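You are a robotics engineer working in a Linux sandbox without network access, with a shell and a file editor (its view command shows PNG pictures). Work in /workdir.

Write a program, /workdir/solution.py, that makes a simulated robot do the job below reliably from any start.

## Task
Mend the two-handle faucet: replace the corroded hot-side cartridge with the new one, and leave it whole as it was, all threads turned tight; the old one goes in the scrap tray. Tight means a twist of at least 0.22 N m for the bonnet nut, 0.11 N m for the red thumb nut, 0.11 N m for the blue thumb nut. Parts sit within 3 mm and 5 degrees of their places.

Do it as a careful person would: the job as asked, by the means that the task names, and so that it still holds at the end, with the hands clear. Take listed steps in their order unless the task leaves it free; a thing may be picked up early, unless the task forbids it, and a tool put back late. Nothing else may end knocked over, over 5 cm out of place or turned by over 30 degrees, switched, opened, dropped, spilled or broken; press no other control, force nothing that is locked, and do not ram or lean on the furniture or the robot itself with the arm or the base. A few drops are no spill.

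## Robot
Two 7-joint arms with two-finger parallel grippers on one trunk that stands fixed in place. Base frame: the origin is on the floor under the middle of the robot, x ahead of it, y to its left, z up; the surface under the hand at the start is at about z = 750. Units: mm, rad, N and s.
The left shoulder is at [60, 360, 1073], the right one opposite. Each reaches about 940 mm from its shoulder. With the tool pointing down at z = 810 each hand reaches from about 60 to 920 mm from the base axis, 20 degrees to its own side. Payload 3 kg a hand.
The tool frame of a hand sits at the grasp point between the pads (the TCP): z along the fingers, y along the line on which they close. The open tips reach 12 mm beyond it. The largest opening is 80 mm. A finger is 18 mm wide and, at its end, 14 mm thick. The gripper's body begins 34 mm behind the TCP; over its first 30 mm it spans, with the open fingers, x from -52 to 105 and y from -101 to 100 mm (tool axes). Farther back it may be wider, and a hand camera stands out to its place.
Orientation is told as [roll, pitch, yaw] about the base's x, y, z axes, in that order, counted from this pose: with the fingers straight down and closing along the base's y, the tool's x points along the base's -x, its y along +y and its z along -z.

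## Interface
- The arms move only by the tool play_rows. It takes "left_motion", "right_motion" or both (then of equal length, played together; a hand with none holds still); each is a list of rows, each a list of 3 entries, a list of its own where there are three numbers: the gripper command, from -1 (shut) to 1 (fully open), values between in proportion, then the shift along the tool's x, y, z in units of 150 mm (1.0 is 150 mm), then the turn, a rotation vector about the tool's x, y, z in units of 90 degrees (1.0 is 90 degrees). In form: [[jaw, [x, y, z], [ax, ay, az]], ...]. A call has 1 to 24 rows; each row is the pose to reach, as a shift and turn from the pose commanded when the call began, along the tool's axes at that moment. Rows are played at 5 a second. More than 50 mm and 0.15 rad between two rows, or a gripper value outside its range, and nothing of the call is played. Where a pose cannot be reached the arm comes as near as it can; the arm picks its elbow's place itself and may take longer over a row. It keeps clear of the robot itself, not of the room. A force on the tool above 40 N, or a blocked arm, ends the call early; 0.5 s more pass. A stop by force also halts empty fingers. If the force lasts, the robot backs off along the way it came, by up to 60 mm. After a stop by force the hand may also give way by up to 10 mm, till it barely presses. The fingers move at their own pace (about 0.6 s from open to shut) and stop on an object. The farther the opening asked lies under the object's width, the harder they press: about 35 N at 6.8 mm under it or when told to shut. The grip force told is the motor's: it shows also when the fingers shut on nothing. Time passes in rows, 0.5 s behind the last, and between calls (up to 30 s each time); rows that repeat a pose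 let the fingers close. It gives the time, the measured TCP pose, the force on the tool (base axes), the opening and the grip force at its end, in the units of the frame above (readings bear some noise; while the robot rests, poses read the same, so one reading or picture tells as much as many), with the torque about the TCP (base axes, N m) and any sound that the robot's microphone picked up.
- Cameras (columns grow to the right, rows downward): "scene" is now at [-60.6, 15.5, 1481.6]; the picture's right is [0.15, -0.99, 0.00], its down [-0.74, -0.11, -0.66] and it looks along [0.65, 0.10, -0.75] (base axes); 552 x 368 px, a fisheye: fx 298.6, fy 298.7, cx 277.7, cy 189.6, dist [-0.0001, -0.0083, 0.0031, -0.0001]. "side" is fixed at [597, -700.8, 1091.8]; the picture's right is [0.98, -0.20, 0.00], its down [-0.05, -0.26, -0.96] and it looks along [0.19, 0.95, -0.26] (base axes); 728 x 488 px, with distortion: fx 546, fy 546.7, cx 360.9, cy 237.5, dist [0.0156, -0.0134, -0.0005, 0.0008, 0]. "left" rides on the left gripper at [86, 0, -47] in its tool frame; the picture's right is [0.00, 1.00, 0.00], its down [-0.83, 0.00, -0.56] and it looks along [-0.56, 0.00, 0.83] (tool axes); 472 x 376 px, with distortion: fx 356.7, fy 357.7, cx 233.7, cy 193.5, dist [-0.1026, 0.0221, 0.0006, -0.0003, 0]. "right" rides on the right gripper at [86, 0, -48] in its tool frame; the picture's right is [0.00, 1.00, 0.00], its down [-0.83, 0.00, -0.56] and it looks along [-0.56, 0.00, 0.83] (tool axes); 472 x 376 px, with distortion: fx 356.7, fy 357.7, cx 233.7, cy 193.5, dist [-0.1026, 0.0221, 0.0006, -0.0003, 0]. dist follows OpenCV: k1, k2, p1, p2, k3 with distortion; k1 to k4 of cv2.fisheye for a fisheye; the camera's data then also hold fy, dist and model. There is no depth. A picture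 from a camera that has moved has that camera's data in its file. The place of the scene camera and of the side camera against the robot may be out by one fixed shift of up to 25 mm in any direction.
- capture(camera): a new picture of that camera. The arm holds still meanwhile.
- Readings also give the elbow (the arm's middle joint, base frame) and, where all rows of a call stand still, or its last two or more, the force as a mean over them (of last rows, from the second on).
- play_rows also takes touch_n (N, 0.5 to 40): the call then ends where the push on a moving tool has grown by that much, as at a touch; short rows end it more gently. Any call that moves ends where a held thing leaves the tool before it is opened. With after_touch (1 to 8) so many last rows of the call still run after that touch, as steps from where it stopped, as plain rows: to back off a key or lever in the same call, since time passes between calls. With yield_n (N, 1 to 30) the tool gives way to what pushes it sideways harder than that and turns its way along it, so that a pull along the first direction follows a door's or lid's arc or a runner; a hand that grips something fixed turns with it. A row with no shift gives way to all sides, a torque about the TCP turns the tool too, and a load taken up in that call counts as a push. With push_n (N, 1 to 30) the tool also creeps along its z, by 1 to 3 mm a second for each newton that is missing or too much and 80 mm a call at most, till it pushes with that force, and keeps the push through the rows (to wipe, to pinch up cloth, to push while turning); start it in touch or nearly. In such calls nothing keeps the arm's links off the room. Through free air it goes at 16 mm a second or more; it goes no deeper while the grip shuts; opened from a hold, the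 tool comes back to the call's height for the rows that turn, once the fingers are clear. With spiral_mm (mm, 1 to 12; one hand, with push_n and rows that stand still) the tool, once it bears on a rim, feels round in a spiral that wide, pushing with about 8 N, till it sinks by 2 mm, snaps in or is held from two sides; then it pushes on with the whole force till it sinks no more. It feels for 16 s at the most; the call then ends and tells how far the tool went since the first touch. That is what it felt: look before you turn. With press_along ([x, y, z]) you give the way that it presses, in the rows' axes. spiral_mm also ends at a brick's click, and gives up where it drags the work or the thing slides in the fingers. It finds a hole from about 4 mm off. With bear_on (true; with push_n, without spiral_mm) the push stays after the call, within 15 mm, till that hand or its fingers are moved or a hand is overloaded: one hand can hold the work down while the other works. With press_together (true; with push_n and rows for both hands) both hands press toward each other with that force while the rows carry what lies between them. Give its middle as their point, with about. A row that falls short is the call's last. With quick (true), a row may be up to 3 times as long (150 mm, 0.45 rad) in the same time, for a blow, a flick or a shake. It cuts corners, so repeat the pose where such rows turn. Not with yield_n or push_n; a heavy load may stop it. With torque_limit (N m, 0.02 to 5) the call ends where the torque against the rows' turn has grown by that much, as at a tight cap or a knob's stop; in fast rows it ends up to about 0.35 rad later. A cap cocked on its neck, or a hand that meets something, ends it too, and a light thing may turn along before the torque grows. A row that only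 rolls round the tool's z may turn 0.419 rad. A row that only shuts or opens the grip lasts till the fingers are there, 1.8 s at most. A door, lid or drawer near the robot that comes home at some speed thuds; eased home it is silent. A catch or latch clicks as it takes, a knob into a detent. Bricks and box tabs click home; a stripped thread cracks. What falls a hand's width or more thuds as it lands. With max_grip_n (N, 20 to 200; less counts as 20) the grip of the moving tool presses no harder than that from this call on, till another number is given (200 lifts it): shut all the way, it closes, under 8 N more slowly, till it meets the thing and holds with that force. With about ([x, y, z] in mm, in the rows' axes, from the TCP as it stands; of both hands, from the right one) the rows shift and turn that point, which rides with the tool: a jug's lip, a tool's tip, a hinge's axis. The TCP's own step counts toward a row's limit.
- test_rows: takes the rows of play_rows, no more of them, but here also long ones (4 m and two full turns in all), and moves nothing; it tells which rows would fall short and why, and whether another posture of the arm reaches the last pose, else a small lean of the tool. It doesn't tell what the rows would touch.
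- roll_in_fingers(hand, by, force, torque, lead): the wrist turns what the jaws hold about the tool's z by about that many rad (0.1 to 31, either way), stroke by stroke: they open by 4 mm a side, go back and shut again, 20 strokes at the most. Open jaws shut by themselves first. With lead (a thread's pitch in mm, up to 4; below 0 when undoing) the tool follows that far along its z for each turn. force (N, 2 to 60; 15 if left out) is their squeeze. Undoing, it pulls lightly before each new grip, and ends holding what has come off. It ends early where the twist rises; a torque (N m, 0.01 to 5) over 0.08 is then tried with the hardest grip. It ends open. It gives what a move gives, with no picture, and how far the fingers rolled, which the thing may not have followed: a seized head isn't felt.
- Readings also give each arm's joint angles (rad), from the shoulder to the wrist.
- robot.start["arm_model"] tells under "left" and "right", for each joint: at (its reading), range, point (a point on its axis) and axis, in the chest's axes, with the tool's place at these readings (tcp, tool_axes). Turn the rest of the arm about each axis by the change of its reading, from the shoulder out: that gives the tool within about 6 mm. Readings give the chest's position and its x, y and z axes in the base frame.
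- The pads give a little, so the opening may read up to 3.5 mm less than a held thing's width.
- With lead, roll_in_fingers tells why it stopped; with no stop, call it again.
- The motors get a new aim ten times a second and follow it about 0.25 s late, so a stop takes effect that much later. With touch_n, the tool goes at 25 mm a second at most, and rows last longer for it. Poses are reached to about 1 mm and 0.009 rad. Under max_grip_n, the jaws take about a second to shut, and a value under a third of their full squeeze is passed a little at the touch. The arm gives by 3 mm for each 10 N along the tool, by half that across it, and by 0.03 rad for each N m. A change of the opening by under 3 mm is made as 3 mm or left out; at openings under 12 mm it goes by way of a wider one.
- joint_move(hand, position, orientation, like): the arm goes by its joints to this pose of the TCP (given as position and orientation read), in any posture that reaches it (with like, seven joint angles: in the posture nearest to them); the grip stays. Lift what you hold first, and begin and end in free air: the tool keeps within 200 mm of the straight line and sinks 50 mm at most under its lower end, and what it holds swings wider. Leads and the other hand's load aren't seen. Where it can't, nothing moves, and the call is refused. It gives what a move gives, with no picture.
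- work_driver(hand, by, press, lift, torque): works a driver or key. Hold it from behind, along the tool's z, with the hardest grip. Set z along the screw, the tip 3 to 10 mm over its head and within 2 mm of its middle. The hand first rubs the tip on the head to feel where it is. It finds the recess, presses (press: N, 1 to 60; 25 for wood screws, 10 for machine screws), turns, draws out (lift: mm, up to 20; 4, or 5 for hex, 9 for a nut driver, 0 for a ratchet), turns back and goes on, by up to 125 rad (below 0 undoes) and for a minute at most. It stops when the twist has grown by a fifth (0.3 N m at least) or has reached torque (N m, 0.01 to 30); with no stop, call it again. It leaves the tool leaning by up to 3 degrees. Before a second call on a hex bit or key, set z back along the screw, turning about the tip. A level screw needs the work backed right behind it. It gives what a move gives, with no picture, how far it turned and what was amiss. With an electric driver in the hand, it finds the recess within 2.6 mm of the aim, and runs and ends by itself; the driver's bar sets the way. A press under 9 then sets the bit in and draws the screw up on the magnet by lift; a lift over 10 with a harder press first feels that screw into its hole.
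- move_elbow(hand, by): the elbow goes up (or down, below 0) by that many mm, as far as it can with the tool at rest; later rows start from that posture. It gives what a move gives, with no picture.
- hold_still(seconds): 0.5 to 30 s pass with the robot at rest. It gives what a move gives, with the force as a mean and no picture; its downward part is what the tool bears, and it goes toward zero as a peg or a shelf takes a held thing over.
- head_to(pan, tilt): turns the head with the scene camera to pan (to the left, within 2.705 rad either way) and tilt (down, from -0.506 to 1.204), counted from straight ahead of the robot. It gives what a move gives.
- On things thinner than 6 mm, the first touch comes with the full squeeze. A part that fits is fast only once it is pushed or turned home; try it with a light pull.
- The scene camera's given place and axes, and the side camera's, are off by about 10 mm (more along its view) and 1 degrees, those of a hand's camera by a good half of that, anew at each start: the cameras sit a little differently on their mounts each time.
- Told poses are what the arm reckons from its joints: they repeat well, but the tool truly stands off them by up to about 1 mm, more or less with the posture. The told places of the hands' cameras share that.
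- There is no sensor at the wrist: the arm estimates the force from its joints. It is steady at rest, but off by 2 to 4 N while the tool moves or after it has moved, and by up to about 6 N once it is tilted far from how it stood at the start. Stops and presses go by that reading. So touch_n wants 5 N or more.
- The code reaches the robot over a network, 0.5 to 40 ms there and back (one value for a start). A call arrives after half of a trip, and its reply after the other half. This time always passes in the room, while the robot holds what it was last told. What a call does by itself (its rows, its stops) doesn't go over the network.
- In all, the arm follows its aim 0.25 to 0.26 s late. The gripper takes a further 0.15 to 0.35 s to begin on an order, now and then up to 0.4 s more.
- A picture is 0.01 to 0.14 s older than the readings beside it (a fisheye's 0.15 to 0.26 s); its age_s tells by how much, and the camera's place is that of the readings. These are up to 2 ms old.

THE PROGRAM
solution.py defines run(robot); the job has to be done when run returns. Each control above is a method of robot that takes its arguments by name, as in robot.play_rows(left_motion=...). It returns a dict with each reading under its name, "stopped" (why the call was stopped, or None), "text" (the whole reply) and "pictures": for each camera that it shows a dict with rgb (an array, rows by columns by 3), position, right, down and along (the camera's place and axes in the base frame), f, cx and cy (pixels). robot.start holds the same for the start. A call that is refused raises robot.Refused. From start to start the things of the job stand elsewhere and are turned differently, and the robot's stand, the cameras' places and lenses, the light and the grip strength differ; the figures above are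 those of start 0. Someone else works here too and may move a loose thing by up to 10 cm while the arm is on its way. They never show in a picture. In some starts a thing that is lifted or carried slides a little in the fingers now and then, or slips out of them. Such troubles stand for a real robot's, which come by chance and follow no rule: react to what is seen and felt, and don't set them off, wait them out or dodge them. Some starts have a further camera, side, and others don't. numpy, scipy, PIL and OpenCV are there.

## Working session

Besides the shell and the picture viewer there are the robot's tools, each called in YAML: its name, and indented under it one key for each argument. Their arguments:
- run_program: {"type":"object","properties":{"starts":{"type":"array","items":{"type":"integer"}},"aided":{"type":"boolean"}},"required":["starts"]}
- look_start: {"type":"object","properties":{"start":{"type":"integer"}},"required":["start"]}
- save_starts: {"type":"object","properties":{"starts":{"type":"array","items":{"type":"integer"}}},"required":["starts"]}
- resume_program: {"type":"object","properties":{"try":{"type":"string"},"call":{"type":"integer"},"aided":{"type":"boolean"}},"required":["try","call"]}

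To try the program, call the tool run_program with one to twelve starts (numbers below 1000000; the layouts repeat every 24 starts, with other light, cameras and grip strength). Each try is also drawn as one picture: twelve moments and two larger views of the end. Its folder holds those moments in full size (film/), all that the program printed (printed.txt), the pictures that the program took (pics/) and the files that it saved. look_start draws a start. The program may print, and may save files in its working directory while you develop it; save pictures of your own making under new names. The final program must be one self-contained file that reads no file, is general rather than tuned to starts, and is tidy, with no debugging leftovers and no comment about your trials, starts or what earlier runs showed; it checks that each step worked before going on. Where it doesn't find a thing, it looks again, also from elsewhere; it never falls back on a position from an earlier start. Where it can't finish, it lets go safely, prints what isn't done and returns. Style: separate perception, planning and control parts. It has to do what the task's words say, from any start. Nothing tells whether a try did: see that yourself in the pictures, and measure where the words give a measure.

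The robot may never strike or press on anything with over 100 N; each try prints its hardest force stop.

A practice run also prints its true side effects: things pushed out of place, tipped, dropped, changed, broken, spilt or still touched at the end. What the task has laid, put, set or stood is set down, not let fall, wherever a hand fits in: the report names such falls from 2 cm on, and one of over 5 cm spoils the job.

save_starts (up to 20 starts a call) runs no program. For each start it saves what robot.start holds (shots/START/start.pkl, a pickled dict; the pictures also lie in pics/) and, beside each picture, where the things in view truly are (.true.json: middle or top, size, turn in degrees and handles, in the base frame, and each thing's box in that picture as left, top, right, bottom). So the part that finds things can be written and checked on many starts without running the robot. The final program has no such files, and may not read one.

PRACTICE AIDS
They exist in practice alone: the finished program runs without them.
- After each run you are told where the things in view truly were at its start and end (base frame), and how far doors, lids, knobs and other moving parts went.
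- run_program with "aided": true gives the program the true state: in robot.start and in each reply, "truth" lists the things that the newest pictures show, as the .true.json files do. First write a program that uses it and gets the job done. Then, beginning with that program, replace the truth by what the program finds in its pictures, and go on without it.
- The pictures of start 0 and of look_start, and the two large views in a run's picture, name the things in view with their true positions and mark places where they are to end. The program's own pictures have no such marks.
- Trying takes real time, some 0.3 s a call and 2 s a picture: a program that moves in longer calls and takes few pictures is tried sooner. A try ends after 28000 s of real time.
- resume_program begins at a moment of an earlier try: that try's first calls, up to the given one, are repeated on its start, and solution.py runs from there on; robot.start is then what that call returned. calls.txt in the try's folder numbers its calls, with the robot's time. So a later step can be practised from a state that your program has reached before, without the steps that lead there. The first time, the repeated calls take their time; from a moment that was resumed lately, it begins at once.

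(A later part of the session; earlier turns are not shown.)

run_program:
  starts: [100,101,102,103,104,105,106,107,108,109,110,111]

```text
start 100: the program ran to its end; ended at 926 s after 655 calls; force stops 0; side effects: none; picture: runs/032_start100/film.png
truly, at the start (base frame, mm): two-handle faucet middle [730.0, 60.0, 816.0], turned -90.0 degrees; new cartridge middle [760.0, 301.0, 790.0], turned -31.0 degrees; trim cover middle [773.0, 162.0, 818.0], turned -90.0 degrees; faucet handle middle [773.0, 162.0, 852.0], turned -90.0 degrees; trim cover middle [773.0, -42.0, 818.0], turned -90.0 degrees; faucet handle middle [773.0, -42.0, 852.0], turned -90.0 degrees; red thumb nut middle [773.0, 162.0, 874.0], turned -90.0 degrees; blue thumb nut middle [773.0, -42.0, 874.0], turned -90.0 degrees; scrap tray inside top [740.0, -180.0, 754.0], turned -90.0 degrees; scrap tray middle [740.0, -180.0, 761.0], turned -90.0 degrees; spares dish middle [760.0, 301.0, 757.0], turned -121.0 degrees
truly, at the end (base frame, mm): two-handle faucet middle [730.0, 60.0, 816.0], turned -90.0 degrees; new cartridge middle [772.0, 162.0, 838.0], turned -31.0 degrees; trim cover middle [772.0, 163.0, 818.0], turned -95.0 degrees; faucet handle middle [771.0, 163.0, 852.0], turned -91.0 degrees; trim cover middle [773.0, -41.0, 818.0], turned -90.0 degrees; faucet handle middle [773.0, -41.0, 852.0], turned -90.0 degrees; red thumb nut middle [772.0, 162.0, 874.0], turned 154.0 degrees; blue thumb nut middle [773.0, -41.0, 874.0], turned -106.0 degrees; corroded hot-side cartridge middle [737.0, -180.0, 790.0], turned -90.0 degrees; scrap tray inside top [740.0, -180.0, 754.0], turned -90.0 degrees
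truly, parts that move: brown carton back bottom flap turns from 90 (shut) to 0 (open) degrees: 0 at the start, 0 to 0 on the way, 0 at the end; brown carton front bottom flap turns from 90 (shut) to 0 (open) degrees: 0 at the start, 0 to 0 on the way, 0 at the end; brown carton left bottom flap turns from 90 (shut) to 0 (open) degrees: 0 at the start, 0 to 0 on the way, 0 at the end
While trying to fit the trim cover: the trim cover has slipped out of the fingers.
The faucet is mended and the old cartridge is in the scrap tray.

start 101: the program ran to its end; ended at 835 s after 619 calls; force stops 0; side effects: none; picture: runs/032_start101/film.png
truly, at the start (base frame, mm): two-handle faucet middle [730.0, 110.0, 816.0], turned -90.0 degrees; new cartridge middle [771.0, 354.0, 790.0], turned -15.0 degrees; trim cover middle [773.0, 212.0, 818.0], turned -90.0 degrees; faucet handle middle [773.0, 212.0, 852.0], turned -90.0 degrees; trim cover middle [773.0, 8.0, 818.0], turned -90.0 degrees; faucet handle middle [773.0, 8.0, 852.0], turned -90.0 degrees; red thumb nut middle [773.0, 212.0, 874.0], turned -90.0 degrees; blue thumb nut middle [773.0, 8.0, 874.0], turned -90.0 degrees; scrap tray inside top [740.0, -130.0, 754.0], turned -90.0 degrees; scrap tray middle [740.0, -130.0, 761.0], turned -90.0 degrees; spares dish middle [771.0, 354.0, 757.0], turned -105.0 degrees
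truly, at the end (base frame, mm): two-handle faucet middle [728.0, 110.0, 816.0], turned -89.0 degrees; new cartridge middle [769.0, 211.0, 838.0], turned -14.0 degrees; trim cover middle [769.0, 211.0, 818.0], turned -90.0 degrees; faucet handle middle [769.0, 211.0, 852.0], turned -90.0 degrees; trim cover middle [772.0, 9.0, 818.0], turned -89.0 degrees; faucet handle middle [772.0, 9.0, 852.0], turned -90.0 degrees; red thumb nut middle [770.0, 212.0, 874.0], turned 155.0 degrees; blue thumb nut middle [772.0, 9.0, 874.0], turned -104.0 degrees; corroded hot-side cartridge middle [735.0, -130.0, 790.0], turned -90.0 degrees; scrap tray inside top [740.0, -130.0, 754.0], turned -90.0 degrees
truly, parts that move: brown carton back bottom flap turns from 90 (shut) to 0 (open) degrees: 0 at the start, 0 to 0 on the way, 0 at the end; brown carton front bottom flap turns from 90 (shut) to 0 (open) degrees: 0 at the start, 0 to 0 on the way, 0 at the end; brown carton left bottom flap turns from 90 (shut) to 0 (open) degrees: 0 at the start, 0 to 0 on the way, 0 at the end
The faucet is mended and the old cartridge is in the scrap tray.

start 102: the program ran to its end; ended at 907 s after 641 calls; force stops 0; side effects: none; picture: runs/032_start102/film.png
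truly, at the start (base frame, mm): two-handle faucet middle [730.0, 60.0, 816.0], turned -90.0 degrees; new cartridge middle [766.0, 306.0, 790.0], turned -3.0 degrees; trim cover middle [773.0, 162.0, 818.0], turned -90.0 degrees; faucet handle middle [773.0, 162.0, 852.0], turned -90.0 degrees; trim cover middle [773.0, -42.0, 818.0], turned -90.0 degrees; faucet handle middle [773.0, -42.0, 852.0], turned -90.0 degrees; red thumb nut middle [773.0, 162.0, 874.0], turned -90.0 degrees; blue thumb nut middle [773.0, -42.0, 874.0], turned -90.0 degrees; scrap tray inside top [740.0, -180.0, 754.0], turned -90.0 degrees; scrap tray middle [740.0, -180.0, 761.0], turned -90.0 degrees; spares dish middle [766.0, 306.0, 757.0], turned -93.0 degrees
truly, at the end (base frame, mm): two-handle faucet middle [727.0, 60.0, 816.0], turned -89.0 degrees; new cartridge middle [768.0, 163.0, 838.0], turned -2.0 degrees; trim cover middle [768.0, 163.0, 818.0], turned -105.0 degrees; faucet handle middle [768.0, 162.0, 852.0], turned -91.0 degrees; trim cover middle [772.0, -40.0, 818.0], turned -89.0 degrees; faucet handle middle [772.0, -41.0, 852.0], turned -89.0 degrees; red thumb nut middle [768.0, 163.0, 874.0], turned 153.0 degrees; blue thumb nut middle [772.0, -41.0, 874.0], turned -105.0 degrees; corroded hot-side cartridge middle [736.0, -181.0, 790.0], turned -89.0 degrees; scrap tray inside top [740.0, -180.0, 754.0], turned -90.0 degrees
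truly, parts that move: brown carton back bottom flap turns from 90 (shut) to 0 (open) degrees: 0 at the start, 0 to 0 on the way, 0 at the end; brown carton front bottom flap turns from 90 (shut) to 0 (open) degrees: 0 at the start, 0 to 0 on the way, 0 at the end; brown carton left bottom flap turns from 90 (shut) to 0 (open) degrees: 0 at the start, 0 to 0 on the way, 0 at the end
The faucet is mended and the old cartridge is in the scrap tray.

start 103: the program ran to its end; ended at 851 s after 624 calls; force stops 0; side effects: none; picture: runs/032_start103/film.png
truly, at the start (base frame, mm): two-handle faucet middle [730.0, 60.0, 816.0], turned -90.0 degrees; new cartridge middle [760.0, 294.0, 790.0], turned 0.0 degrees; trim cover middle [773.0, 162.0, 818.0], turned -90.0 degrees; faucet handle middle [773.0, 162.0, 852.0], turned -90.0 degrees; trim cover middle [773.0, -42.0, 818.0], turned -90.0 degrees; faucet handle middle [773.0, -42.0, 852.0], turned -90.0 degrees; red thumb nut middle [773.0, 162.0, 874.0], turned -90.0 degrees; blue thumb nut middle [773.0, -42.0, 874.0], turned -90.0 degrees; scrap tray inside top [740.0, -180.0, 754.0], turned -90.0 degrees; scrap tray middle [740.0, -180.0, 761.0], turned -90.0 degrees; spares dish middle [760.0, 294.0, 757.0], turned -90.0 degrees
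truly, at the end (base frame, mm): two-handle faucet middle [732.0, 61.0, 816.0], turned -91.0 degrees; new cartridge middle [776.0, 162.0, 838.0], turned -1.0 degrees; trim cover middle [776.0, 162.0, 818.0], turned -89.0 degrees; faucet handle middle [776.0, 163.0, 852.0], turned -90.0 degrees; trim cover middle [774.0, -41.0, 818.0], turned -91.0 degrees; faucet handle middle [773.0, -41.0, 852.0], turned -91.0 degrees; red thumb nut middle [776.0, 162.0, 874.0], turned 158.0 degrees; blue thumb nut middle [773.0, -41.0, 874.0], turned -105.0 degrees; corroded hot-side cartridge middle [737.0, -181.0, 790.0], turned -90.0 degrees; scrap tray inside top [740.0, -180.0, 754.0], turned -90.0 degrees
truly, parts that move: brown carton back bottom flap turns from 90 (shut) to 0 (open) degrees: 0 at the start, 0 to 0 on the way, 0 at the end; brown carton front bottom flap turns from 90 (shut) to 0 (open) degrees: 0 at the start, 0 to 0 on the way, 0 at the end; brown carton left bottom flap turns from 90 (shut) to 0 (open) degrees: 0 at the start, 0 to 0 on the way, 0 at the end
The faucet is mended and the old cartridge is in the scrap tray.

start 104: the program ran to its end; ended at 831 s after 621 calls; force stops 0; side effects: none; picture: runs/032_start104/film.png
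truly, at the start (base frame, mm): two-handle faucet middle [730.0, 10.0, 816.0], turned -90.0 degrees; new cartridge middle [752.0, 248.0, 790.0], turned 7.0 degrees; trim cover middle [773.0, 112.0, 818.0], turned -90.0 degrees; faucet handle middle [773.0, 112.0, 852.0], turned -90.0 degrees; trim cover middle [773.0, -92.0, 818.0], turned -90.0 degrees; faucet handle middle [773.0, -92.0, 852.0], turned -90.0 degrees; red thumb nut middle [773.0, 112.0, 874.0], turned -90.0 degrees; blue thumb nut middle [773.0, -92.0, 874.0], turned -90.0 degrees; scrap tray inside top [740.0, -230.0, 754.0], turned -90.0 degrees; spares dish middle [752.0, 248.0, 757.0], turned -83.0 degrees; scrap tray middle [740.0, -230.0, 761.0], turned -90.0 degrees
truly, at the end (base frame, mm): two-handle faucet middle [727.0, 11.0, 816.0], turned -89.0 degrees; new cartridge middle [768.0, 113.0, 838.0], turned 8.0 degrees; trim cover middle [767.0, 114.0, 818.0], turned -88.0 degrees; faucet handle middle [767.0, 113.0, 852.0], turned -90.0 degrees; trim cover middle [771.0, -90.0, 818.0], turned -89.0 degrees; faucet handle middle [772.0, -90.0, 852.0], turned -89.0 degrees; red thumb nut middle [768.0, 113.0, 874.0], turned 158.0 degrees; blue thumb nut middle [772.0, -90.0, 874.0], turned -102.0 degrees; corroded hot-side cartridge middle [737.0, -230.0, 790.0], turned -89.0 degrees; scrap tray inside top [740.0, -230.0, 754.0], turned -90.0 degrees
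truly, parts that move: brown carton back bottom flap turns from 90 (shut) to 0 (open) degrees: 0 at the start, 0 to 0 on the way, 0 at the end; brown carton front bottom flap turns from 90 (shut) to 0 (open) degrees: 0 at the start, 0 to 0 on the way, 0 at the end; brown carton left bottom flap turns from 90 (shut) to 0 (open) degrees: 0 at the start, 0 to 0 on the way, 0 at the end
The faucet is mended and the old cartridge is in the scrap tray.

start 105: the program ran to its end; ended at 844 s after 626 calls; force stops 0; side effects: none; picture: runs/032_start105/film.png
truly, at the start (base frame, mm): two-handle faucet middle [730.0, 60.0, 816.0], turned -90.0 degrees; new cartridge middle [752.0, 284.0, 790.0], turned 0.0 degrees; trim cover middle [773.0, 162.0, 818.0], turned -90.0 degrees; faucet handle middle [773.0, 162.0, 852.0], turned -90.0 degrees; trim cover middle [773.0, -42.0, 818.0], turned -90.0 degrees; faucet handle middle [773.0, -42.0, 852.0], turned -90.0 degrees; red thumb nut middle [773.0, 162.0, 874.0], turned -90.0 degrees; blue thumb nut middle [773.0, -42.0, 874.0], turned -90.0 degrees; scrap tray inside top [740.0, -180.0, 754.0], turned -90.0 degrees; scrap tray middle [740.0, -180.0, 761.0], turned -90.0 degrees; spares dish middle [752.0, 284.0, 757.0], turned -90.0 degrees
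truly, at the end (base frame, mm): two-handle faucet middle [728.0, 61.0, 816.0], turned -89.0 degrees; new cartridge middle [768.0, 163.0, 838.0], turned 1.0 degrees; trim cover middle [768.0, 162.0, 818.0], turned -90.0 degrees; faucet handle middle [768.0, 163.0, 852.0], turned -90.0 degrees; trim cover middle [772.0, -40.0, 818.0], turned -89.0 degrees; faucet handle middle [773.0, -40.0, 852.0], turned -89.0 degrees; red thumb nut middle [769.0, 163.0, 874.0], turned 158.0 degrees; blue thumb nut middle [773.0, -40.0, 874.0], turned -103.0 degrees; corroded hot-side cartridge middle [735.0, -181.0, 790.0], turned -89.0 degrees; scrap tray inside top [740.0, -180.0, 754.0], turned -90.0 degrees
truly, parts that move: brown carton back bottom flap turns from 90 (shut) to 0 (open) degrees: 0 at the start, 0 to 0 on the way, 0 at the end; brown carton front bottom flap turns from 90 (shut) to 0 (open) degrees: 0 at the start, 0 to 0 on the way, 0 at the end; brown carton left bottom flap turns from 90 (shut) to 0 (open) degrees: 0 at the start, 0 to 0 on the way, 0 at the end
The faucet is mended and the old cartridge is in the scrap tray.

start 106: the program ran to its end; ended at 874 s after 632 calls; force stops 0; side effects: none; picture: runs/032_start106/film.png
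truly, at the start (base frame, mm): two-handle faucet middle [730.0, 60.0, 816.0], turned -90.0 degrees; new cartridge middle [772.0, 308.0, 790.0], turned 28.0 degrees; trim cover middle [773.0, 162.0, 818.0], turned -90.0 degrees; faucet handle middle [773.0, 162.0, 852.0], turned -90.0 degrees; trim cover middle [773.0, -42.0, 818.0], turned -90.0 degrees; faucet handle middle [773.0, -42.0, 852.0], turned -90.0 degrees; red thumb nut middle [773.0, 162.0, 874.0], turned -90.0 degrees; blue thumb nut middle [773.0, -42.0, 874.0], turned -90.0 degrees; scrap tray inside top [740.0, -180.0, 754.0], turned -90.0 degrees; scrap tray middle [740.0, -180.0, 761.0], turned -90.0 degrees; spares dish middle [772.0, 308.0, 757.0], turned -62.0 degrees
truly, at the end (base frame, mm): two-handle faucet middle [729.0, 61.0, 816.0], turned -89.0 degrees; new cartridge middle [770.0, 163.0, 838.0], turned 29.0 degrees; trim cover middle [770.0, 163.0, 818.0], turned -89.0 degrees; faucet handle middle [769.0, 163.0, 852.0], turned -90.0 degrees; trim cover middle [773.0, -40.0, 818.0], turned -89.0 degrees; faucet handle middle [773.0, -40.0, 852.0], turned -90.0 degrees; red thumb nut middle [770.0, 163.0, 874.0], turned 159.0 degrees; blue thumb nut middle [773.0, -40.0, 874.0], turned -107.0 degrees; corroded hot-side cartridge middle [735.0, -179.0, 790.0], turned -90.0 degrees; scrap tray inside top [740.0, -180.0, 754.0], turned -90.0 degrees
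truly, parts that move: brown carton back bottom flap turns from 90 (shut) to 0 (open) degrees: 0 at the start, 0 to 0 on the way, 0 at the end; brown carton front bottom flap turns from 90 (shut) to 0 (open) degrees: 0 at the start, 0 to 0 on the way, 0 at the end; brown carton left bottom flap turns from 90 (shut) to 0 (open) degrees: 0 at the start, 0 to 0 on the way, 0 at the end
The faucet is mended and the old cartridge is in the scrap tray.

start 107: the program ran to its end; ended at 953 s after 693 calls; force stops 0; side effects: none; picture: runs/032_start107/film.png
truly, at the start (base frame, mm): two-handle faucet middle [730.0, 160.0, 816.0], turned -90.0 degrees; new cartridge middle [758.0, 413.0, 790.0], turned -32.0 degrees; trim cover middle [773.0, 262.0, 818.0], turned -90.0 degrees; faucet handle middle [773.0, 262.0, 852.0], turned -90.0 degrees; trim cover middle [773.0, 58.0, 818.0], turned -90.0 degrees; faucet handle middle [773.0, 58.0, 852.0], turned -90.0 degrees; red thumb nut middle [773.0, 262.0, 874.0], turned -90.0 degrees; blue thumb nut middle [773.0, 58.0, 874.0], turned -90.0 degrees; scrap tray inside top [740.0, -80.0, 754.0], turned -90.0 degrees; scrap tray middle [740.0, -80.0, 761.0], turned -90.0 degrees
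truly, at the end (base frame, mm): two-handle faucet middle [726.0, 161.0, 816.0], turned -89.0 degrees; new cartridge middle [766.0, 263.0, 838.0], turned -33.0 degrees; trim cover middle [765.0, 264.0, 818.0], turned -89.0 degrees; faucet handle middle [766.0, 263.0, 852.0], turned -90.0 degrees; trim cover middle [771.0, 61.0, 818.0], turned -89.0 degrees; faucet handle middle [772.0, 60.0, 852.0], turned -89.0 degrees; red thumb nut middle [767.0, 264.0, 874.0], turned 165.0 degrees; blue thumb nut middle [772.0, 60.0, 874.0], turned -102.0 degrees; corroded hot-side cartridge middle [734.0, -80.0, 790.0], turned -90.0 degrees; scrap tray inside top [740.0, -80.0, 754.0], turned -90.0 degrees
truly, parts that move: brown carton back bottom flap turns from 90 (shut) to 0 (open) degrees: 0 at the start, 0 to 0 on the way, 0 at the end; brown carton front bottom flap turns from 90 (shut) to 0 (open) degrees: 0 at the start, 0 to 0 on the way, 0 at the end; brown carton left bottom flap turns from 90 (shut) to 0 (open) degrees: 0 at the start, 0 to 0 on the way, 0 at the end
While trying to take off the handle: the handle is stuck.
While trying to fit the bonnet nut: the bonnet nut has slipped out of the fingers.
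The faucet is mended and the old cartridge is in the scrap tray.

start 108: the program ran to its end; ended at 939 s after 693 calls; force stops 0; side effects: none; picture: runs/032_start108/film.png
truly, at the start (base frame, mm): two-handle faucet middle [730.0, 60.0, 816.0], turned -90.0 degrees; new cartridge middle [750.0, 297.0, 790.0], turned -9.0 degrees; trim cover middle [773.0, 162.0, 818.0], turned -90.0 degrees; faucet handle middle [773.0, 162.0, 852.0], turned -90.0 degrees; trim cover middle [773.0, -42.0, 818.0], turned -90.0 degrees; faucet handle middle [773.0, -42.0, 852.0], turned -90.0 degrees; red thumb nut middle [773.0, 162.0, 874.0], turned -90.0 degrees; blue thumb nut middle [773.0, -42.0, 874.0], turned -90.0 degrees; scrap tray inside top [740.0, -180.0, 754.0], turned -90.0 degrees; scrap tray middle [740.0, -180.0, 761.0], turned -90.0 degrees; spares dish middle [750.0, 297.0, 757.0], turned -99.0 degrees
truly, at the end (base frame, mm): two-handle faucet middle [726.0, 60.0, 816.0], turned -89.0 degrees; new cartridge middle [766.0, 162.0, 838.0], turned -10.0 degrees; trim cover middle [765.0, 163.0, 818.0], turned -92.0 degrees; faucet handle middle [765.0, 162.0, 852.0], turned -90.0 degrees; trim cover middle [771.0, -41.0, 818.0], turned -88.0 degrees; faucet handle middle [772.0, -41.0, 852.0], turned -89.0 degrees; red thumb nut middle [766.0, 162.0, 874.0], turned 159.0 degrees; blue thumb nut middle [772.0, -41.0, 874.0], turned -102.0 degrees; corroded hot-side cartridge middle [735.0, -179.0, 790.0], turned -88.0 degrees; scrap tray inside top [740.0, -180.0, 754.0], turned -90.0 degrees
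truly, parts that move: brown carton back bottom flap turns from 90 (shut) to 0 (open) degrees: 0 at the start, 0 to 0 on the way, 0 at the end; brown carton front bottom flap turns from 90 (shut) to 0 (open) degrees: 0 at the start, 0 to 0 on the way, 0 at the end; brown carton left bottom flap turns from 90 (shut) to 0 (open) degrees: 0 at the start, 0 to 0 on the way, 0 at the end
While trying to take off the bonnet nut: the bonnet nut has slipped out of the fingers.
While trying to fit the red thumb nut: the red thumb nut does not go home.
The faucet is mended and the old cartridge is in the scrap tray.

start 109: the program ran to its end; ended at 839 s after 620 calls; force stops 0; side effects: none; picture: runs/032_start109/film.png
truly, at the start (base frame, mm): two-handle faucet middle [730.0, 60.0, 816.0], turned -90.0 degrees; new cartridge middle [764.0, 313.0, 790.0], turned 19.0 degrees; trim cover middle [773.0, 162.0, 818.0], turned -90.0 degrees; faucet handle middle [773.0, 162.0, 852.0], turned -90.0 degrees; trim cover middle [773.0, -42.0, 818.0], turned -90.0 degrees; faucet handle middle [773.0, -42.0, 852.0], turned -90.0 degrees; red thumb nut middle [773.0, 162.0, 874.0], turned -90.0 degrees; blue thumb nut middle [773.0, -42.0, 874.0], turned -90.0 degrees; scrap tray inside top [740.0, -180.0, 754.0], turned -90.0 degrees; spares dish middle [764.0, 313.0, 757.0], turned -71.0 degrees; scrap tray middle [740.0, -180.0, 761.0], turned -90.0 degrees
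truly, at the end (base frame, mm): two-handle faucet middle [730.0, 61.0, 816.0], turned -90.0 degrees; new cartridge middle [772.0, 163.0, 838.0], turned 19.0 degrees; trim cover middle [773.0, 163.0, 818.0], turned -90.0 degrees; faucet handle middle [772.0, 163.0, 852.0], turned -91.0 degrees; trim cover middle [773.0, -40.0, 818.0], turned -90.0 degrees; faucet handle middle [773.0, -40.0, 852.0], turned -90.0 degrees; red thumb nut middle [772.0, 163.0, 874.0], turned 157.0 degrees; blue thumb nut middle [773.0, -40.0, 874.0], turned -104.0 degrees; corroded hot-side cartridge middle [736.0, -182.0, 790.0], turned -90.0 degrees; scrap tray inside top [740.0, -180.0, 754.0], turned -90.0 degrees
truly, parts that move: brown carton back bottom flap turns from 90 (shut) to 0 (open) degrees: 0 at the start, 0 to 0 on the way, 0 at the end; brown carton front bottom flap turns from 90 (shut) to 0 (open) degrees: 0 at the start, 0 to 0 on the way, 0 at the end; brown carton left bottom flap turns from 90 (shut) to 0 (open) degrees: 0 at the start, 0 to 0 on the way, 0 at the end
The faucet is mended and the old cartridge is in the scrap tray.

start 110: the program ran to its end; ended at 842 s after 624 calls; force stops 0; side effects: none; picture: runs/032_start110/film.png
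truly, at the start (base frame, mm): two-handle faucet middle [730.0, 60.0, 816.0], turned -90.0 degrees; new cartridge middle [750.0, 315.0, 790.0], turned 4.0 degrees; trim cover middle [773.0, 162.0, 818.0], turned -90.0 degrees; faucet handle middle [773.0, 162.0, 852.0], turned -90.0 degrees; trim cover middle [773.0, -42.0, 818.0], turned -90.0 degrees; faucet handle middle [773.0, -42.0, 852.0], turned -90.0 degrees; red thumb nut middle [773.0, 162.0, 874.0], turned -90.0 degrees; blue thumb nut middle [773.0, -42.0, 874.0], turned -90.0 degrees; scrap tray inside top [740.0, -180.0, 754.0], turned -90.0 degrees; spares dish middle [750.0, 315.0, 757.0], turned -86.0 degrees; scrap tray middle [740.0, -180.0, 761.0], turned -90.0 degrees
truly, at the end (base frame, mm): two-handle faucet middle [731.0, 61.0, 816.0], turned -90.0 degrees; new cartridge middle [775.0, 163.0, 838.0], turned 4.0 degrees; trim cover middle [775.0, 163.0, 818.0], turned -90.0 degrees; faucet handle middle [775.0, 163.0, 852.0], turned -91.0 degrees; trim cover middle [774.0, -40.0, 818.0], turned -90.0 degrees; faucet handle middle [773.0, -40.0, 852.0], turned -91.0 degrees; red thumb nut middle [775.0, 163.0, 874.0], turned 154.0 degrees; blue thumb nut middle [773.0, -40.0, 874.0], turned -107.0 degrees; corroded hot-side cartridge middle [734.0, -180.0, 790.0], turned -90.0 degrees; scrap tray inside top [740.0, -180.0, 754.0], turned -90.0 degrees
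truly, parts that move: brown carton back bottom flap turns from 90 (shut) to 0 (open) degrees: 0 at the start, 0 to 0 on the way, 0 at the end; brown carton front bottom flap turns from 90 (shut) to 0 (open) degrees: 0 at the start, 0 to 0 on the way, 0 at the end; brown carton left bottom flap turns from 90 (shut) to 0 (open) degrees: 0 at the start, 0 to 0 on the way, 0 at the end
The faucet is mended and the old cartridge is in the scrap tray.

start 111: the program ran to its end; ended at 839 s after 623 calls; force stops 0; side effects: none; picture: runs/032_start111/film.png
truly, at the start (base frame, mm): two-handle faucet middle [730.0, 60.0, 816.0], turned -90.0 degrees; new cartridge middle [780.0, 313.0, 790.0], turned 13.0 degrees; trim cover middle [773.0, 162.0, 818.0], turned -90.0 degrees; faucet handle middle [773.0, 162.0, 852.0], turned -90.0 degrees; trim cover middle [773.0, -42.0, 818.0], turned -90.0 degrees; faucet handle middle [773.0, -42.0, 852.0], turned -90.0 degrees; red thumb nut middle [773.0, 162.0, 874.0], turned -90.0 degrees; blue thumb nut middle [773.0, -42.0, 874.0], turned -90.0 degrees; scrap tray inside top [740.0, -180.0, 754.0], turned -90.0 degrees; scrap tray middle [740.0, -180.0, 761.0], turned -90.0 degrees; spares dish middle [780.0, 313.0, 757.0], turned -77.0 degrees
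truly, at the end (base frame, mm): two-handle faucet middle [730.0, 61.0, 816.0], turned -90.0 degrees; new cartridge middle [773.0, 162.0, 838.0], turned 13.0 degrees; trim cover middle [773.0, 162.0, 818.0], turned -90.0 degrees; faucet handle middle [772.0, 163.0, 852.0], turned -90.0 degrees; trim cover middle [773.0, -40.0, 818.0], turned -90.0 degrees; faucet handle middle [773.0, -40.0, 852.0], turned -90.0 degrees; red thumb nut middle [773.0, 163.0, 874.0], turned 156.0 degrees; blue thumb nut middle [773.0, -40.0, 874.0], turned -103.0 degrees; corroded hot-side cartridge middle [737.0, -180.0, 790.0], turned -90.0 degrees; scrap tray inside top [740.0, -180.0, 754.0], turned -90.0 degrees
truly, parts that move: brown carton back bottom flap turns from 90 (shut) to 0 (open) degrees: 0 at the start, 0 to 0 on the way, 0 at the end; brown carton front bottom flap turns from 90 (shut) to 0 (open) degrees: 0 at the start, 0 to 0 on the way, 0 at the end; brown carton left bottom flap turns from 90 (shut) to 0 (open) degrees: 0 at the start, 0 to 0 on the way, 0 at the end
The faucet is mended and the old cartridge is in the scrap tray.
```

```bash
cd /workdir; cp solution.py dev/final_032.py; ls runs/032_start107 runs/032_start107/film; for s in $(seq 100 111); do echo -n "$s: "; tr '\n' '|' < runs/032_start$s/printed.txt | cut -c1-260; echo; done; grep -il 'torque\|moment' dev/*.py; grep -l -i 'torque\|twist' runs/*/printed.txt | head -20
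```

```text
runs/032_start107:
calls.txt
film
film.png
pics
printed.txt
solution.py

runs/032_start107/film:
00_0s.png
01_42s.png
02_80s.png
03_118s.png
04_170s.png
05_237s.png
06_294s.png
07_416s.png
08_581s.png
09_717s.png
10_838s.png
11_953s.png
100: While trying to fit the trim cover: the trim cover has slipped out of the fingers.|The faucet is mended and the old cartridge is in the scrap tray.|

101: The faucet is mended and the old cartridge is in the scrap tray.|

102: The faucet is mended and the old cartridge is in the scrap tray.|

103: The faucet is mended and the old cartridge is in the scrap tray.|

104: The faucet is mended and the old cartridge is in the scrap tray.|

105: The faucet is mended and the old cartridge is in the scrap tray.|

106: The faucet is mended and the old cartridge is in the scrap tray.|

107: While trying to take off the handle: the handle is stuck.|While trying to fit the bonnet nut: the bonnet nut has slipped out of the fingers.|The faucet is mended and the old cartridge is in the scrap tray.|

108: While trying to take off the bonnet nut: the bonnet nut has slipped out of the fingers.|While trying to fit the red thumb nut: the red thumb nut does not go home.|The faucet is mended and the old cartridge is in the scrap tray.|

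109: The faucet is mended and the old cartridge is in the scrap tray.|

110: The faucet is mended and the old cartridge is in the scrap tray.|

111: The faucet is mended and the old cartridge is in the scrap tray.|

dev/base.py
dev/e2.py
dev/e7.py
dev/e8.py
dev/exp1.py
dev/t1.py
runs/009_start0/printed.txt
runs/010_start2/printed.txt
```

View /workdir/runs/032_start108/film.png

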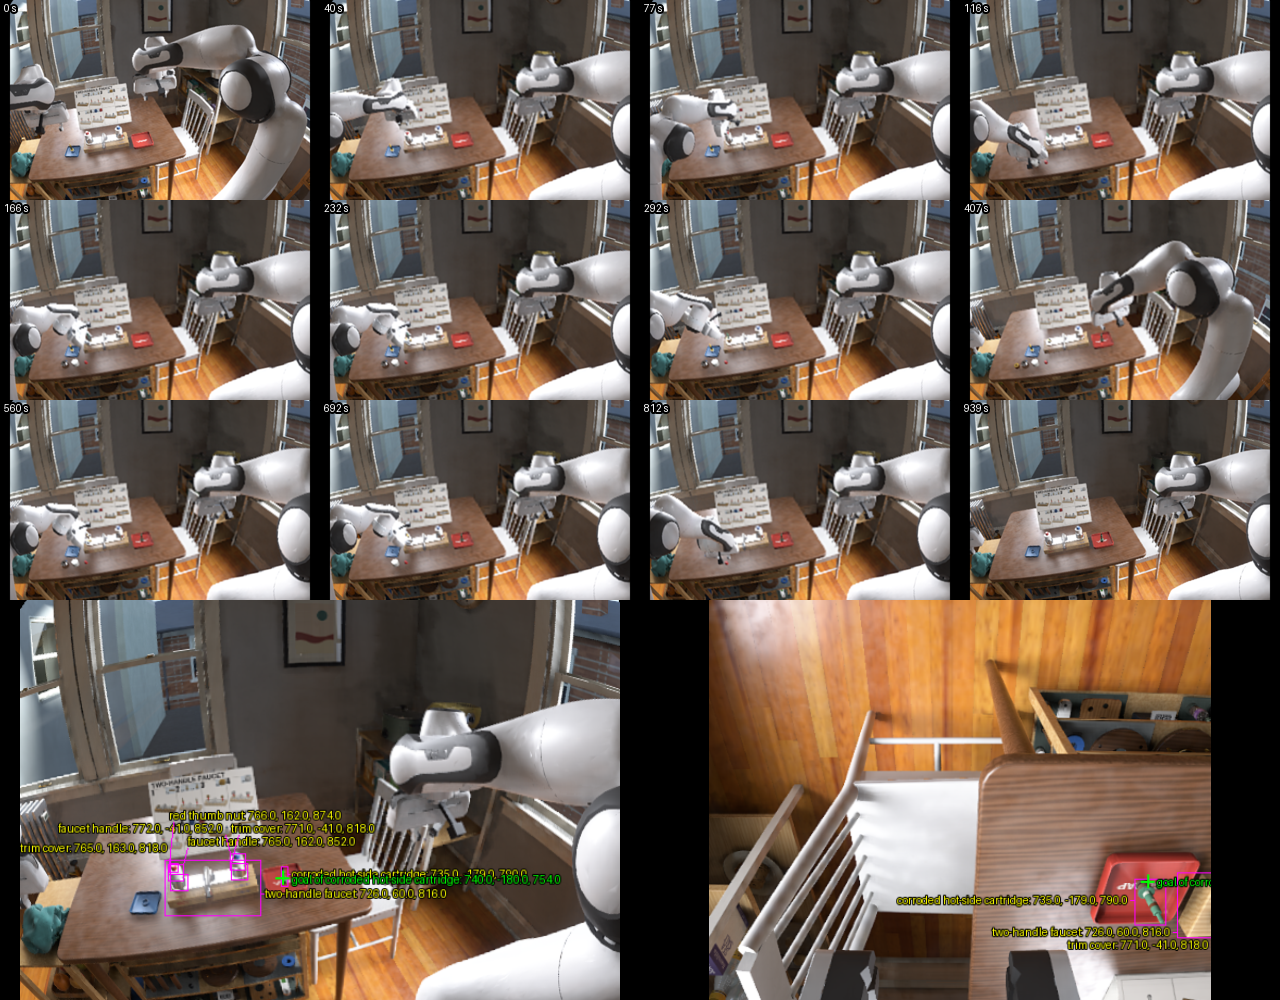

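```bash
cd /workdir; cat dev/exp1.py | head -50; echo -----; cat dev/e8.py | head -40; echo ----; grep -i 'torque\|twist' runs/009_start0/printed.txt runs/010_start2/printed.txt | cut -c1-330 | head -12
```

```text
# ---- experiment: thumb nut tightening ----
def _nut(r):
    for t in r.get('truth') or []:
        if t['name'].startswith('red th'): return t['yaw']
def _body(r):
    for t in r.get('truth') or []:
        if t['name'].startswith('two-handle'): return (*t['centre'][:2], t['yaw'])
def _exp_steps(self):
    _S['job'] = self
    arm = self.left; part = RED_NUT; rec = []
    st = dict(last=None, tot=0.0)
    def upd():
        y = _nut(_S['last'])
        if y is not None:
            if st['last'] is not None: st['tot'] += (y - st['last'] + 180) % 360 - 180
            st['last'] = y
    def note(tag):
        upd(); r = _S['last']
        meas = bearing(np.cross(arm.axes[:, 1], UP))
        rec.append(dict(tag=tag, t=r['clock'], cmd=arm.pose.yaw, err=(meas - arm.pose.yaw + 180) % 360 - 180, nut=st['tot'], M=r['left_moment'], F=r['left_ft_force'], gap=r['left_finger_gap'], ff=r['left_finger_force'], body=_body(r), z=arm.point[2], xy=(arm.point - arm.pose.point)[:2].tolist()))
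        _pk.dump(rec, open('rec.pkl', 'wb'))
    def regrip(yaw, force, h):
        arm.open(part.opening - 3)
        arm.go(Pose(self.bench.seat(part) + h * UP, yaw))
        arm.grip(part, force); note('grip')
    def loosen():
        for _ in range(3):
            if st['tot'] > 50: break
            regrip(-60, 40, 15.5)
            for k in range(1, 3): arm.go(replace(arm.pose, yaw=-60 + (62 - st['tot']) / (3 - k) + (arm.pose.yaw + 60))); note('loosen')
    def main():
        _S['hush'] = True
        self.find_faucet()
        arm.set_opening(part.opening)
        foot = self.find_hot_side(part, 0.0, 0.0)
        self.close_on(arm, part, foot, 0.0, FIRM_GRIP); note('grip')
        for tag, force, h in (('A', 20, 15.5), ('B', 30, 15.5), ('C', 20, 15.5), ('D', 20, 15.5), ('E', 20, 12.5)):
            loosen()
            regrip(60, force, h)
            if tag in 'AB':
                for k in range(24): arm.go(replace(arm.pose, yaw=arm.pose.yaw - 7.5)); note(tag)
            elif tag == 'C':
                for n in range(3):
                    arm._play([replace(arm.pose, yaw=arm.pose.yaw - 5 * (k + 1)) for k in range(12)]); note(tag)
            else:
                for n in range(2): arm.go(replace(arm.pose, yaw=arm.pose.yaw - 92)); note(tag)
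            _log(tag, f"nut={st['tot']:.0f} body={_body(_S['last'])}")
    def safe():
        try: main()
-----
def yawto(A,y0,y1,p0,p1,jaw):
    n=max(1,int(np.ceil(max(abs(y1-y0)/(8.4 if np.linalg.norm(np.subtract(p1,p0))>0.01 else 23),np.linalg.norm(np.subtract(p1,p0))/40))))
    A.path([(np.add(p0,np.subtract(p1,p0)*i/n),lean(y0+(y1-y0)*i/n,0),jaw) for i in range(1,n+1)])
def calib(A,c,tag):
    T=883; y=0
    A.move([c[0],c[1],T+120],lean(0,0),jaw=1); look(A,tag+'s')
    for i,(yaw,h,dx,dy) in enumerate([(90,95,0,0),(90,28,0,0),(0,45,0,35),(0,45,0,-35),(-90,95,0,0),(-90,28,0,0),(-180,50,20,0)]):
        yawto(A,y,yaw,A.cp,A.cp,1); y=yaw
        R=lean(yaw,0); A.move(np.array([c[0],c[1],T+h])+R@[dx,dy,0],R); look(A,f'{tag}{i}'); A.show(f'{tag}{i}')
    A.move([c[0],c[1],T+22],jaw=-1); A.grip(0,max_grip_n=20)
    for k in range(2):
        A.move([c[0],c[1],T+5],touch_n=5); A.show('touch'); A.move([c[0],c[1],T+22])
    A.grip(34)
def series(A,c,h,f0,f1,d,th,g,tag,name):
    f=f0
    while abs(f-f1)>0.1:
        A.path(arc(c,h,h,f,f+d,th,g,A.jaw,23 if th==0 else 8.4)); f+=d; A.show(f'{tag}{f}'); tr(A.last,name)
def thumb_exp(L,c,var):
    yawto(L,-180,0,L.cp,L.cp,J(34))
    series(L,c,905,0,-120,-20,0,0,'air','red'); yawto(L,-120,0,L.cp,L.cp,J(34))
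    L.goto([*c,880],step=25); L.grip(0,max_grip_n=20); L.show('grip')
    if var==0:
        L.move(L.cp+[0,0,0]);
        for i in range(10):
            L.move(L.cp-[0,0,1.2],hold=3); L.show('push')
        L.grip(34); L.goto([*c,880]); L.grip(0)
    series(L,c,880,0,60,20,0,0,'undo','red')
    if var==1:
        r=L.take(L.robot.roll_in_fingers(hand='left',by=3.0,force=20,torque=0.16,lead=1)); L.sync(); L.show('roll'); tr(r,'red'); print(r['text'][-600:])
        r=L.take(L.robot.roll_in_fingers(hand='left',by=3.0,force=20,torque=0.3,lead=1)); L.sync(); L.show('roll'); tr(r,'red'); print(r['text'][-600:])
        return
    series(L,c,880,60,-120,-10,0,0,'t20_','red')
    L.grip(34); yawto(L,-120,0,L.cp,L.cp,J(34)); L.grip(0,max_grip_n=200)
    series(L,c,880,0,-120,-10,0,0,'t35_','red')
    L.path(arc(c,880,880,-120,-190,0,0,-1,23)); L.show('fast'); tr(L.last,'red','two')
    L.path(arc(c,880,880,-190,-170,0,0,-1,23)); L.show('back'); tr(L.last,'red','two')
def thumb_off(L,c):
    f0,f1=-190,80; h=880
    yawto(L,-180,-190,L.cp,L.cp,J(34)); L.goto([*c,h],step=25)
    for k in range(7):
----
runs/009_start0/printed.txt:[turned0] t=392.6 rt=233 p=[770.6 163.1 827.3] dp=[0. 0. 0.] dR=[0. 0. 0.] gap=35.4 gf=20.4 F=[-1.2 -0.7  2.4] M=[ 0.22 -0.07  0.02] q=[-0.29  0.91  0.61  1.68  0.45  0.35  1.61] stopped in row 5 (left hand): the torque grew by the amount asked; the commanded pose is now the measured one
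runs/009_start0/printed.txt:[turned2] t=405.9 rt=267 p=[770.8 163.9 827.5] dp=[0. 0. 0.] dR=[0. 0. 0.] gap=35.1 gf=20.6 F=[-4.6 -1.5  2.6] M=[ 0.15 -0.39  0.25] q=[-0.19  0.98  0.46  1.39  0.42  0.88  1.28] stopped in row 8 (left hand): the torque grew by the amount asked; the commanded pose is now the measured one
runs/009_start0/printed.txt:[turned3] t=413.6 rt=285 p=[771.  163.6 826.8] dp=[0. 0. 0.] dR=[0. 0. 0.] gap=35.1 gf=20.9 F=[-3.4  0.4  2.2] M=[ 0.14 -0.34  0.13] q=[-0.18  0.98  0.44  1.38  0.44  0.89  1.27] stopped in row 8 (left hand): the torque grew by the amount asked; the commanded pose is now the measured one
runs/009_start0/printed.txt:[turned4] t=420.6 rt=303 p=[771.  163.2 826.5] dp=[0. 0. 0.] dR=[0. 0. 0.] gap=35.1 gf=20.6 F=[-4.4 -0.5  0.2] M=[ 0.02 -0.26  0.18] q=[-0.18  0.98  0.44  1.38  0.44  0.89  1.28] stopped in row 8 (left hand): the torque grew by the amount asked; the commanded pose is now the measured one
runs/009_start0/printed.txt:[turned6] t=435.6 rt=341 p=[770.8 164.  826.1] dp=[0. 0. 0.] dR=[0. 0. 0.] gap=35.1 gf=20.5 F=[-4.6 -0.9  1.6] M=[ 0.21 -0.23  0.27] q=[-0.16  0.92  0.41  1.49  0.56  0.74  1.31] stopped in row 8 (left hand): the torque grew by the amount asked; the commanded pose is now the measured one
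runs/009_start0/printed.txt:[turned8] t=449.9 rt=375 p=[771.3 163.8 825. ] dp=[0. 0. 0.] dR=[0. 0. 0.] gap=35.7 gf=20.8 F=[-4.3 -0.7  0. ] M=[ 0.15 -0.28  0.25] q=[-0.13  0.96  0.37  1.38  0.52  0.9   1.24] stopped in row 8 (left hand): the torque grew by the amount asked; the commanded pose is now the measured one
runs/009_start0/printed.txt:[turned9] t=457.8 rt=396 p=[771.3 164.2 825.1] dp=[0. 0. 0.] dR=[0. 0. 0.] gap=35.7 gf=20.4 F=[-3.8 -2.2  1.9] M=[ 0.28 -0.27  0.17] q=[-0.12  0.96  0.35  1.38  0.53  0.91  1.23] stopped in row 8 (left hand): the torque grew by the amount asked; the commanded pose is now the measured one
runs/009_start0/printed.txt:[turned12] t=479.2 rt=453 p=[771.3 163.5 824.2] dp=[0. 0. 0.] dR=[0. 0. 0.] gap=35.7 gf=20.8 F=[-3.8 -1.4  1.2] M=[ 0.12 -0.35  0.25] q=[-0.09  0.95  0.31  1.37  0.57  0.92  1.21] stopped in row 8 (left hand): the torque grew by the amount asked; the commanded pose is now the measured one
runs/009_start0/printed.txt:[turned13] t=486.5 rt=472 p=[771.2 163.9 824.4] dp=[0. 0. 0.] dR=[0. 0. 0.] gap=35.7 gf=20.5 F=[-3.2  0.   1.7] M=[-0.08 -0.22  0.2 ] q=[-0.08  0.95  0.3   1.37  0.57  0.93  1.2 ] stopped in row 8 (left hand): the torque grew by the amount asked; the commanded pose is now the measured one
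runs/009_start0/printed.txt:[turned15] t=507.9 rt=540 p=[771.2 162.5 823.4] dp=[0. 0. 0.] dR=[0. 0. 0.] gap=34.8 gf=19.8 F=[-4.5 -1.3  0.6] M=[ 0.23 -0.27  0.16] q=[-0.07  0.95  0.28  1.37  0.59  0.93  1.21] stopped in row 8 (left hand): the torque grew by the amount asked; the commanded pose is now the measured one
runs/009_start0/printed.txt:[turned1] t=581.5 rt=751 p=[771.3 161.6 880.3] dp=[0. 0. 0.] dR=[0. 0. 0.] gap=21.2 gf=20.7 F=[0.6 2.  0.1] M=[-0.03  0.19 -0.09] q=[-0.13  0.9   0.57  1.34 -0.52  1.04 -1.73] stopped in row 10 (left hand): the torque grew by the amount asked; the commanded pose is now the measured one
runs/009_start0/printed.txt:[turned4] t=606.2 rt=830 p=[772.3 162.3 879.7] dp=[0. 0. 0.] dR=[0. 0. 0.] gap=21.2 gf=20.2 F=[1.  2.2 1.5] M=[-0.08 -0.02 -0.14] q=[ 0.17  0.82  0.14  1.34 -0.13  0.99  0.56] stopped in row 4 (left hand): the torque grew by the amount asked; the commanded pose is now the measured one
```

```bash
cd /workdir; python3 - <<'E'
import cv2, glob, numpy as np
ims=[]
for s in range(100,112):
    im=cv2.imread(sorted(glob.glob(f'runs/032_start{s}/film/*.png'))[-1]); im=cv2.resize(im,(480,320)); cv2.putText(im,str(s),(6,310),0,.8,(0,255,255),2); ims.append(im)
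cv2.imwrite('/tmp/ends.png',np.vstack([np.hstack(ims[i:i+3]) for i in (0,3,6,9)]))
E
tail -22 runs/032_start101/calls.txt; grep -n capture runs/032_start101/calls.txt | tail -16
```

```text
598 808.6 s play_rows
599 809.4 s play_rows
600 810.1 s play_rows
601 813.2 s play_rows
602 813.3 s capture
603 814.5 s play_rows
604 817.1 s play_rows
605 818.3 s play_rows
606 819.9 s play_rows
607 820.6 s play_rows
608 821.8 s play_rows
609 822.6 s play_rows
610 823.3 s play_rows
611 824.0 s play_rows
612 824.8 s play_rows
613 825.5 s play_rows
614 826.3 s play_rows
615 827.0 s play_rows
616 828.8 s play_rows
617 829.8 s play_rows
618 833.9 s play_rows
619 834.6 s play_rows
275:275 423.7 s capture
278:278 425.8 s capture
474:474 651.2 s capture
476:476 653.1 s capture
479:479 655.5 s capture
482:482 657.4 s capture
494:494 681.1 s capture
496:496 684.6 s capture
499:499 686.9 s capture
502:502 689.0 s capture
513:513 708.0 s capture
515:515 711.7 s capture
518:518 714.5 s capture
521:521 716.8 s capture
593:593 802.5 s capture
602:602 813.3 s capture
```

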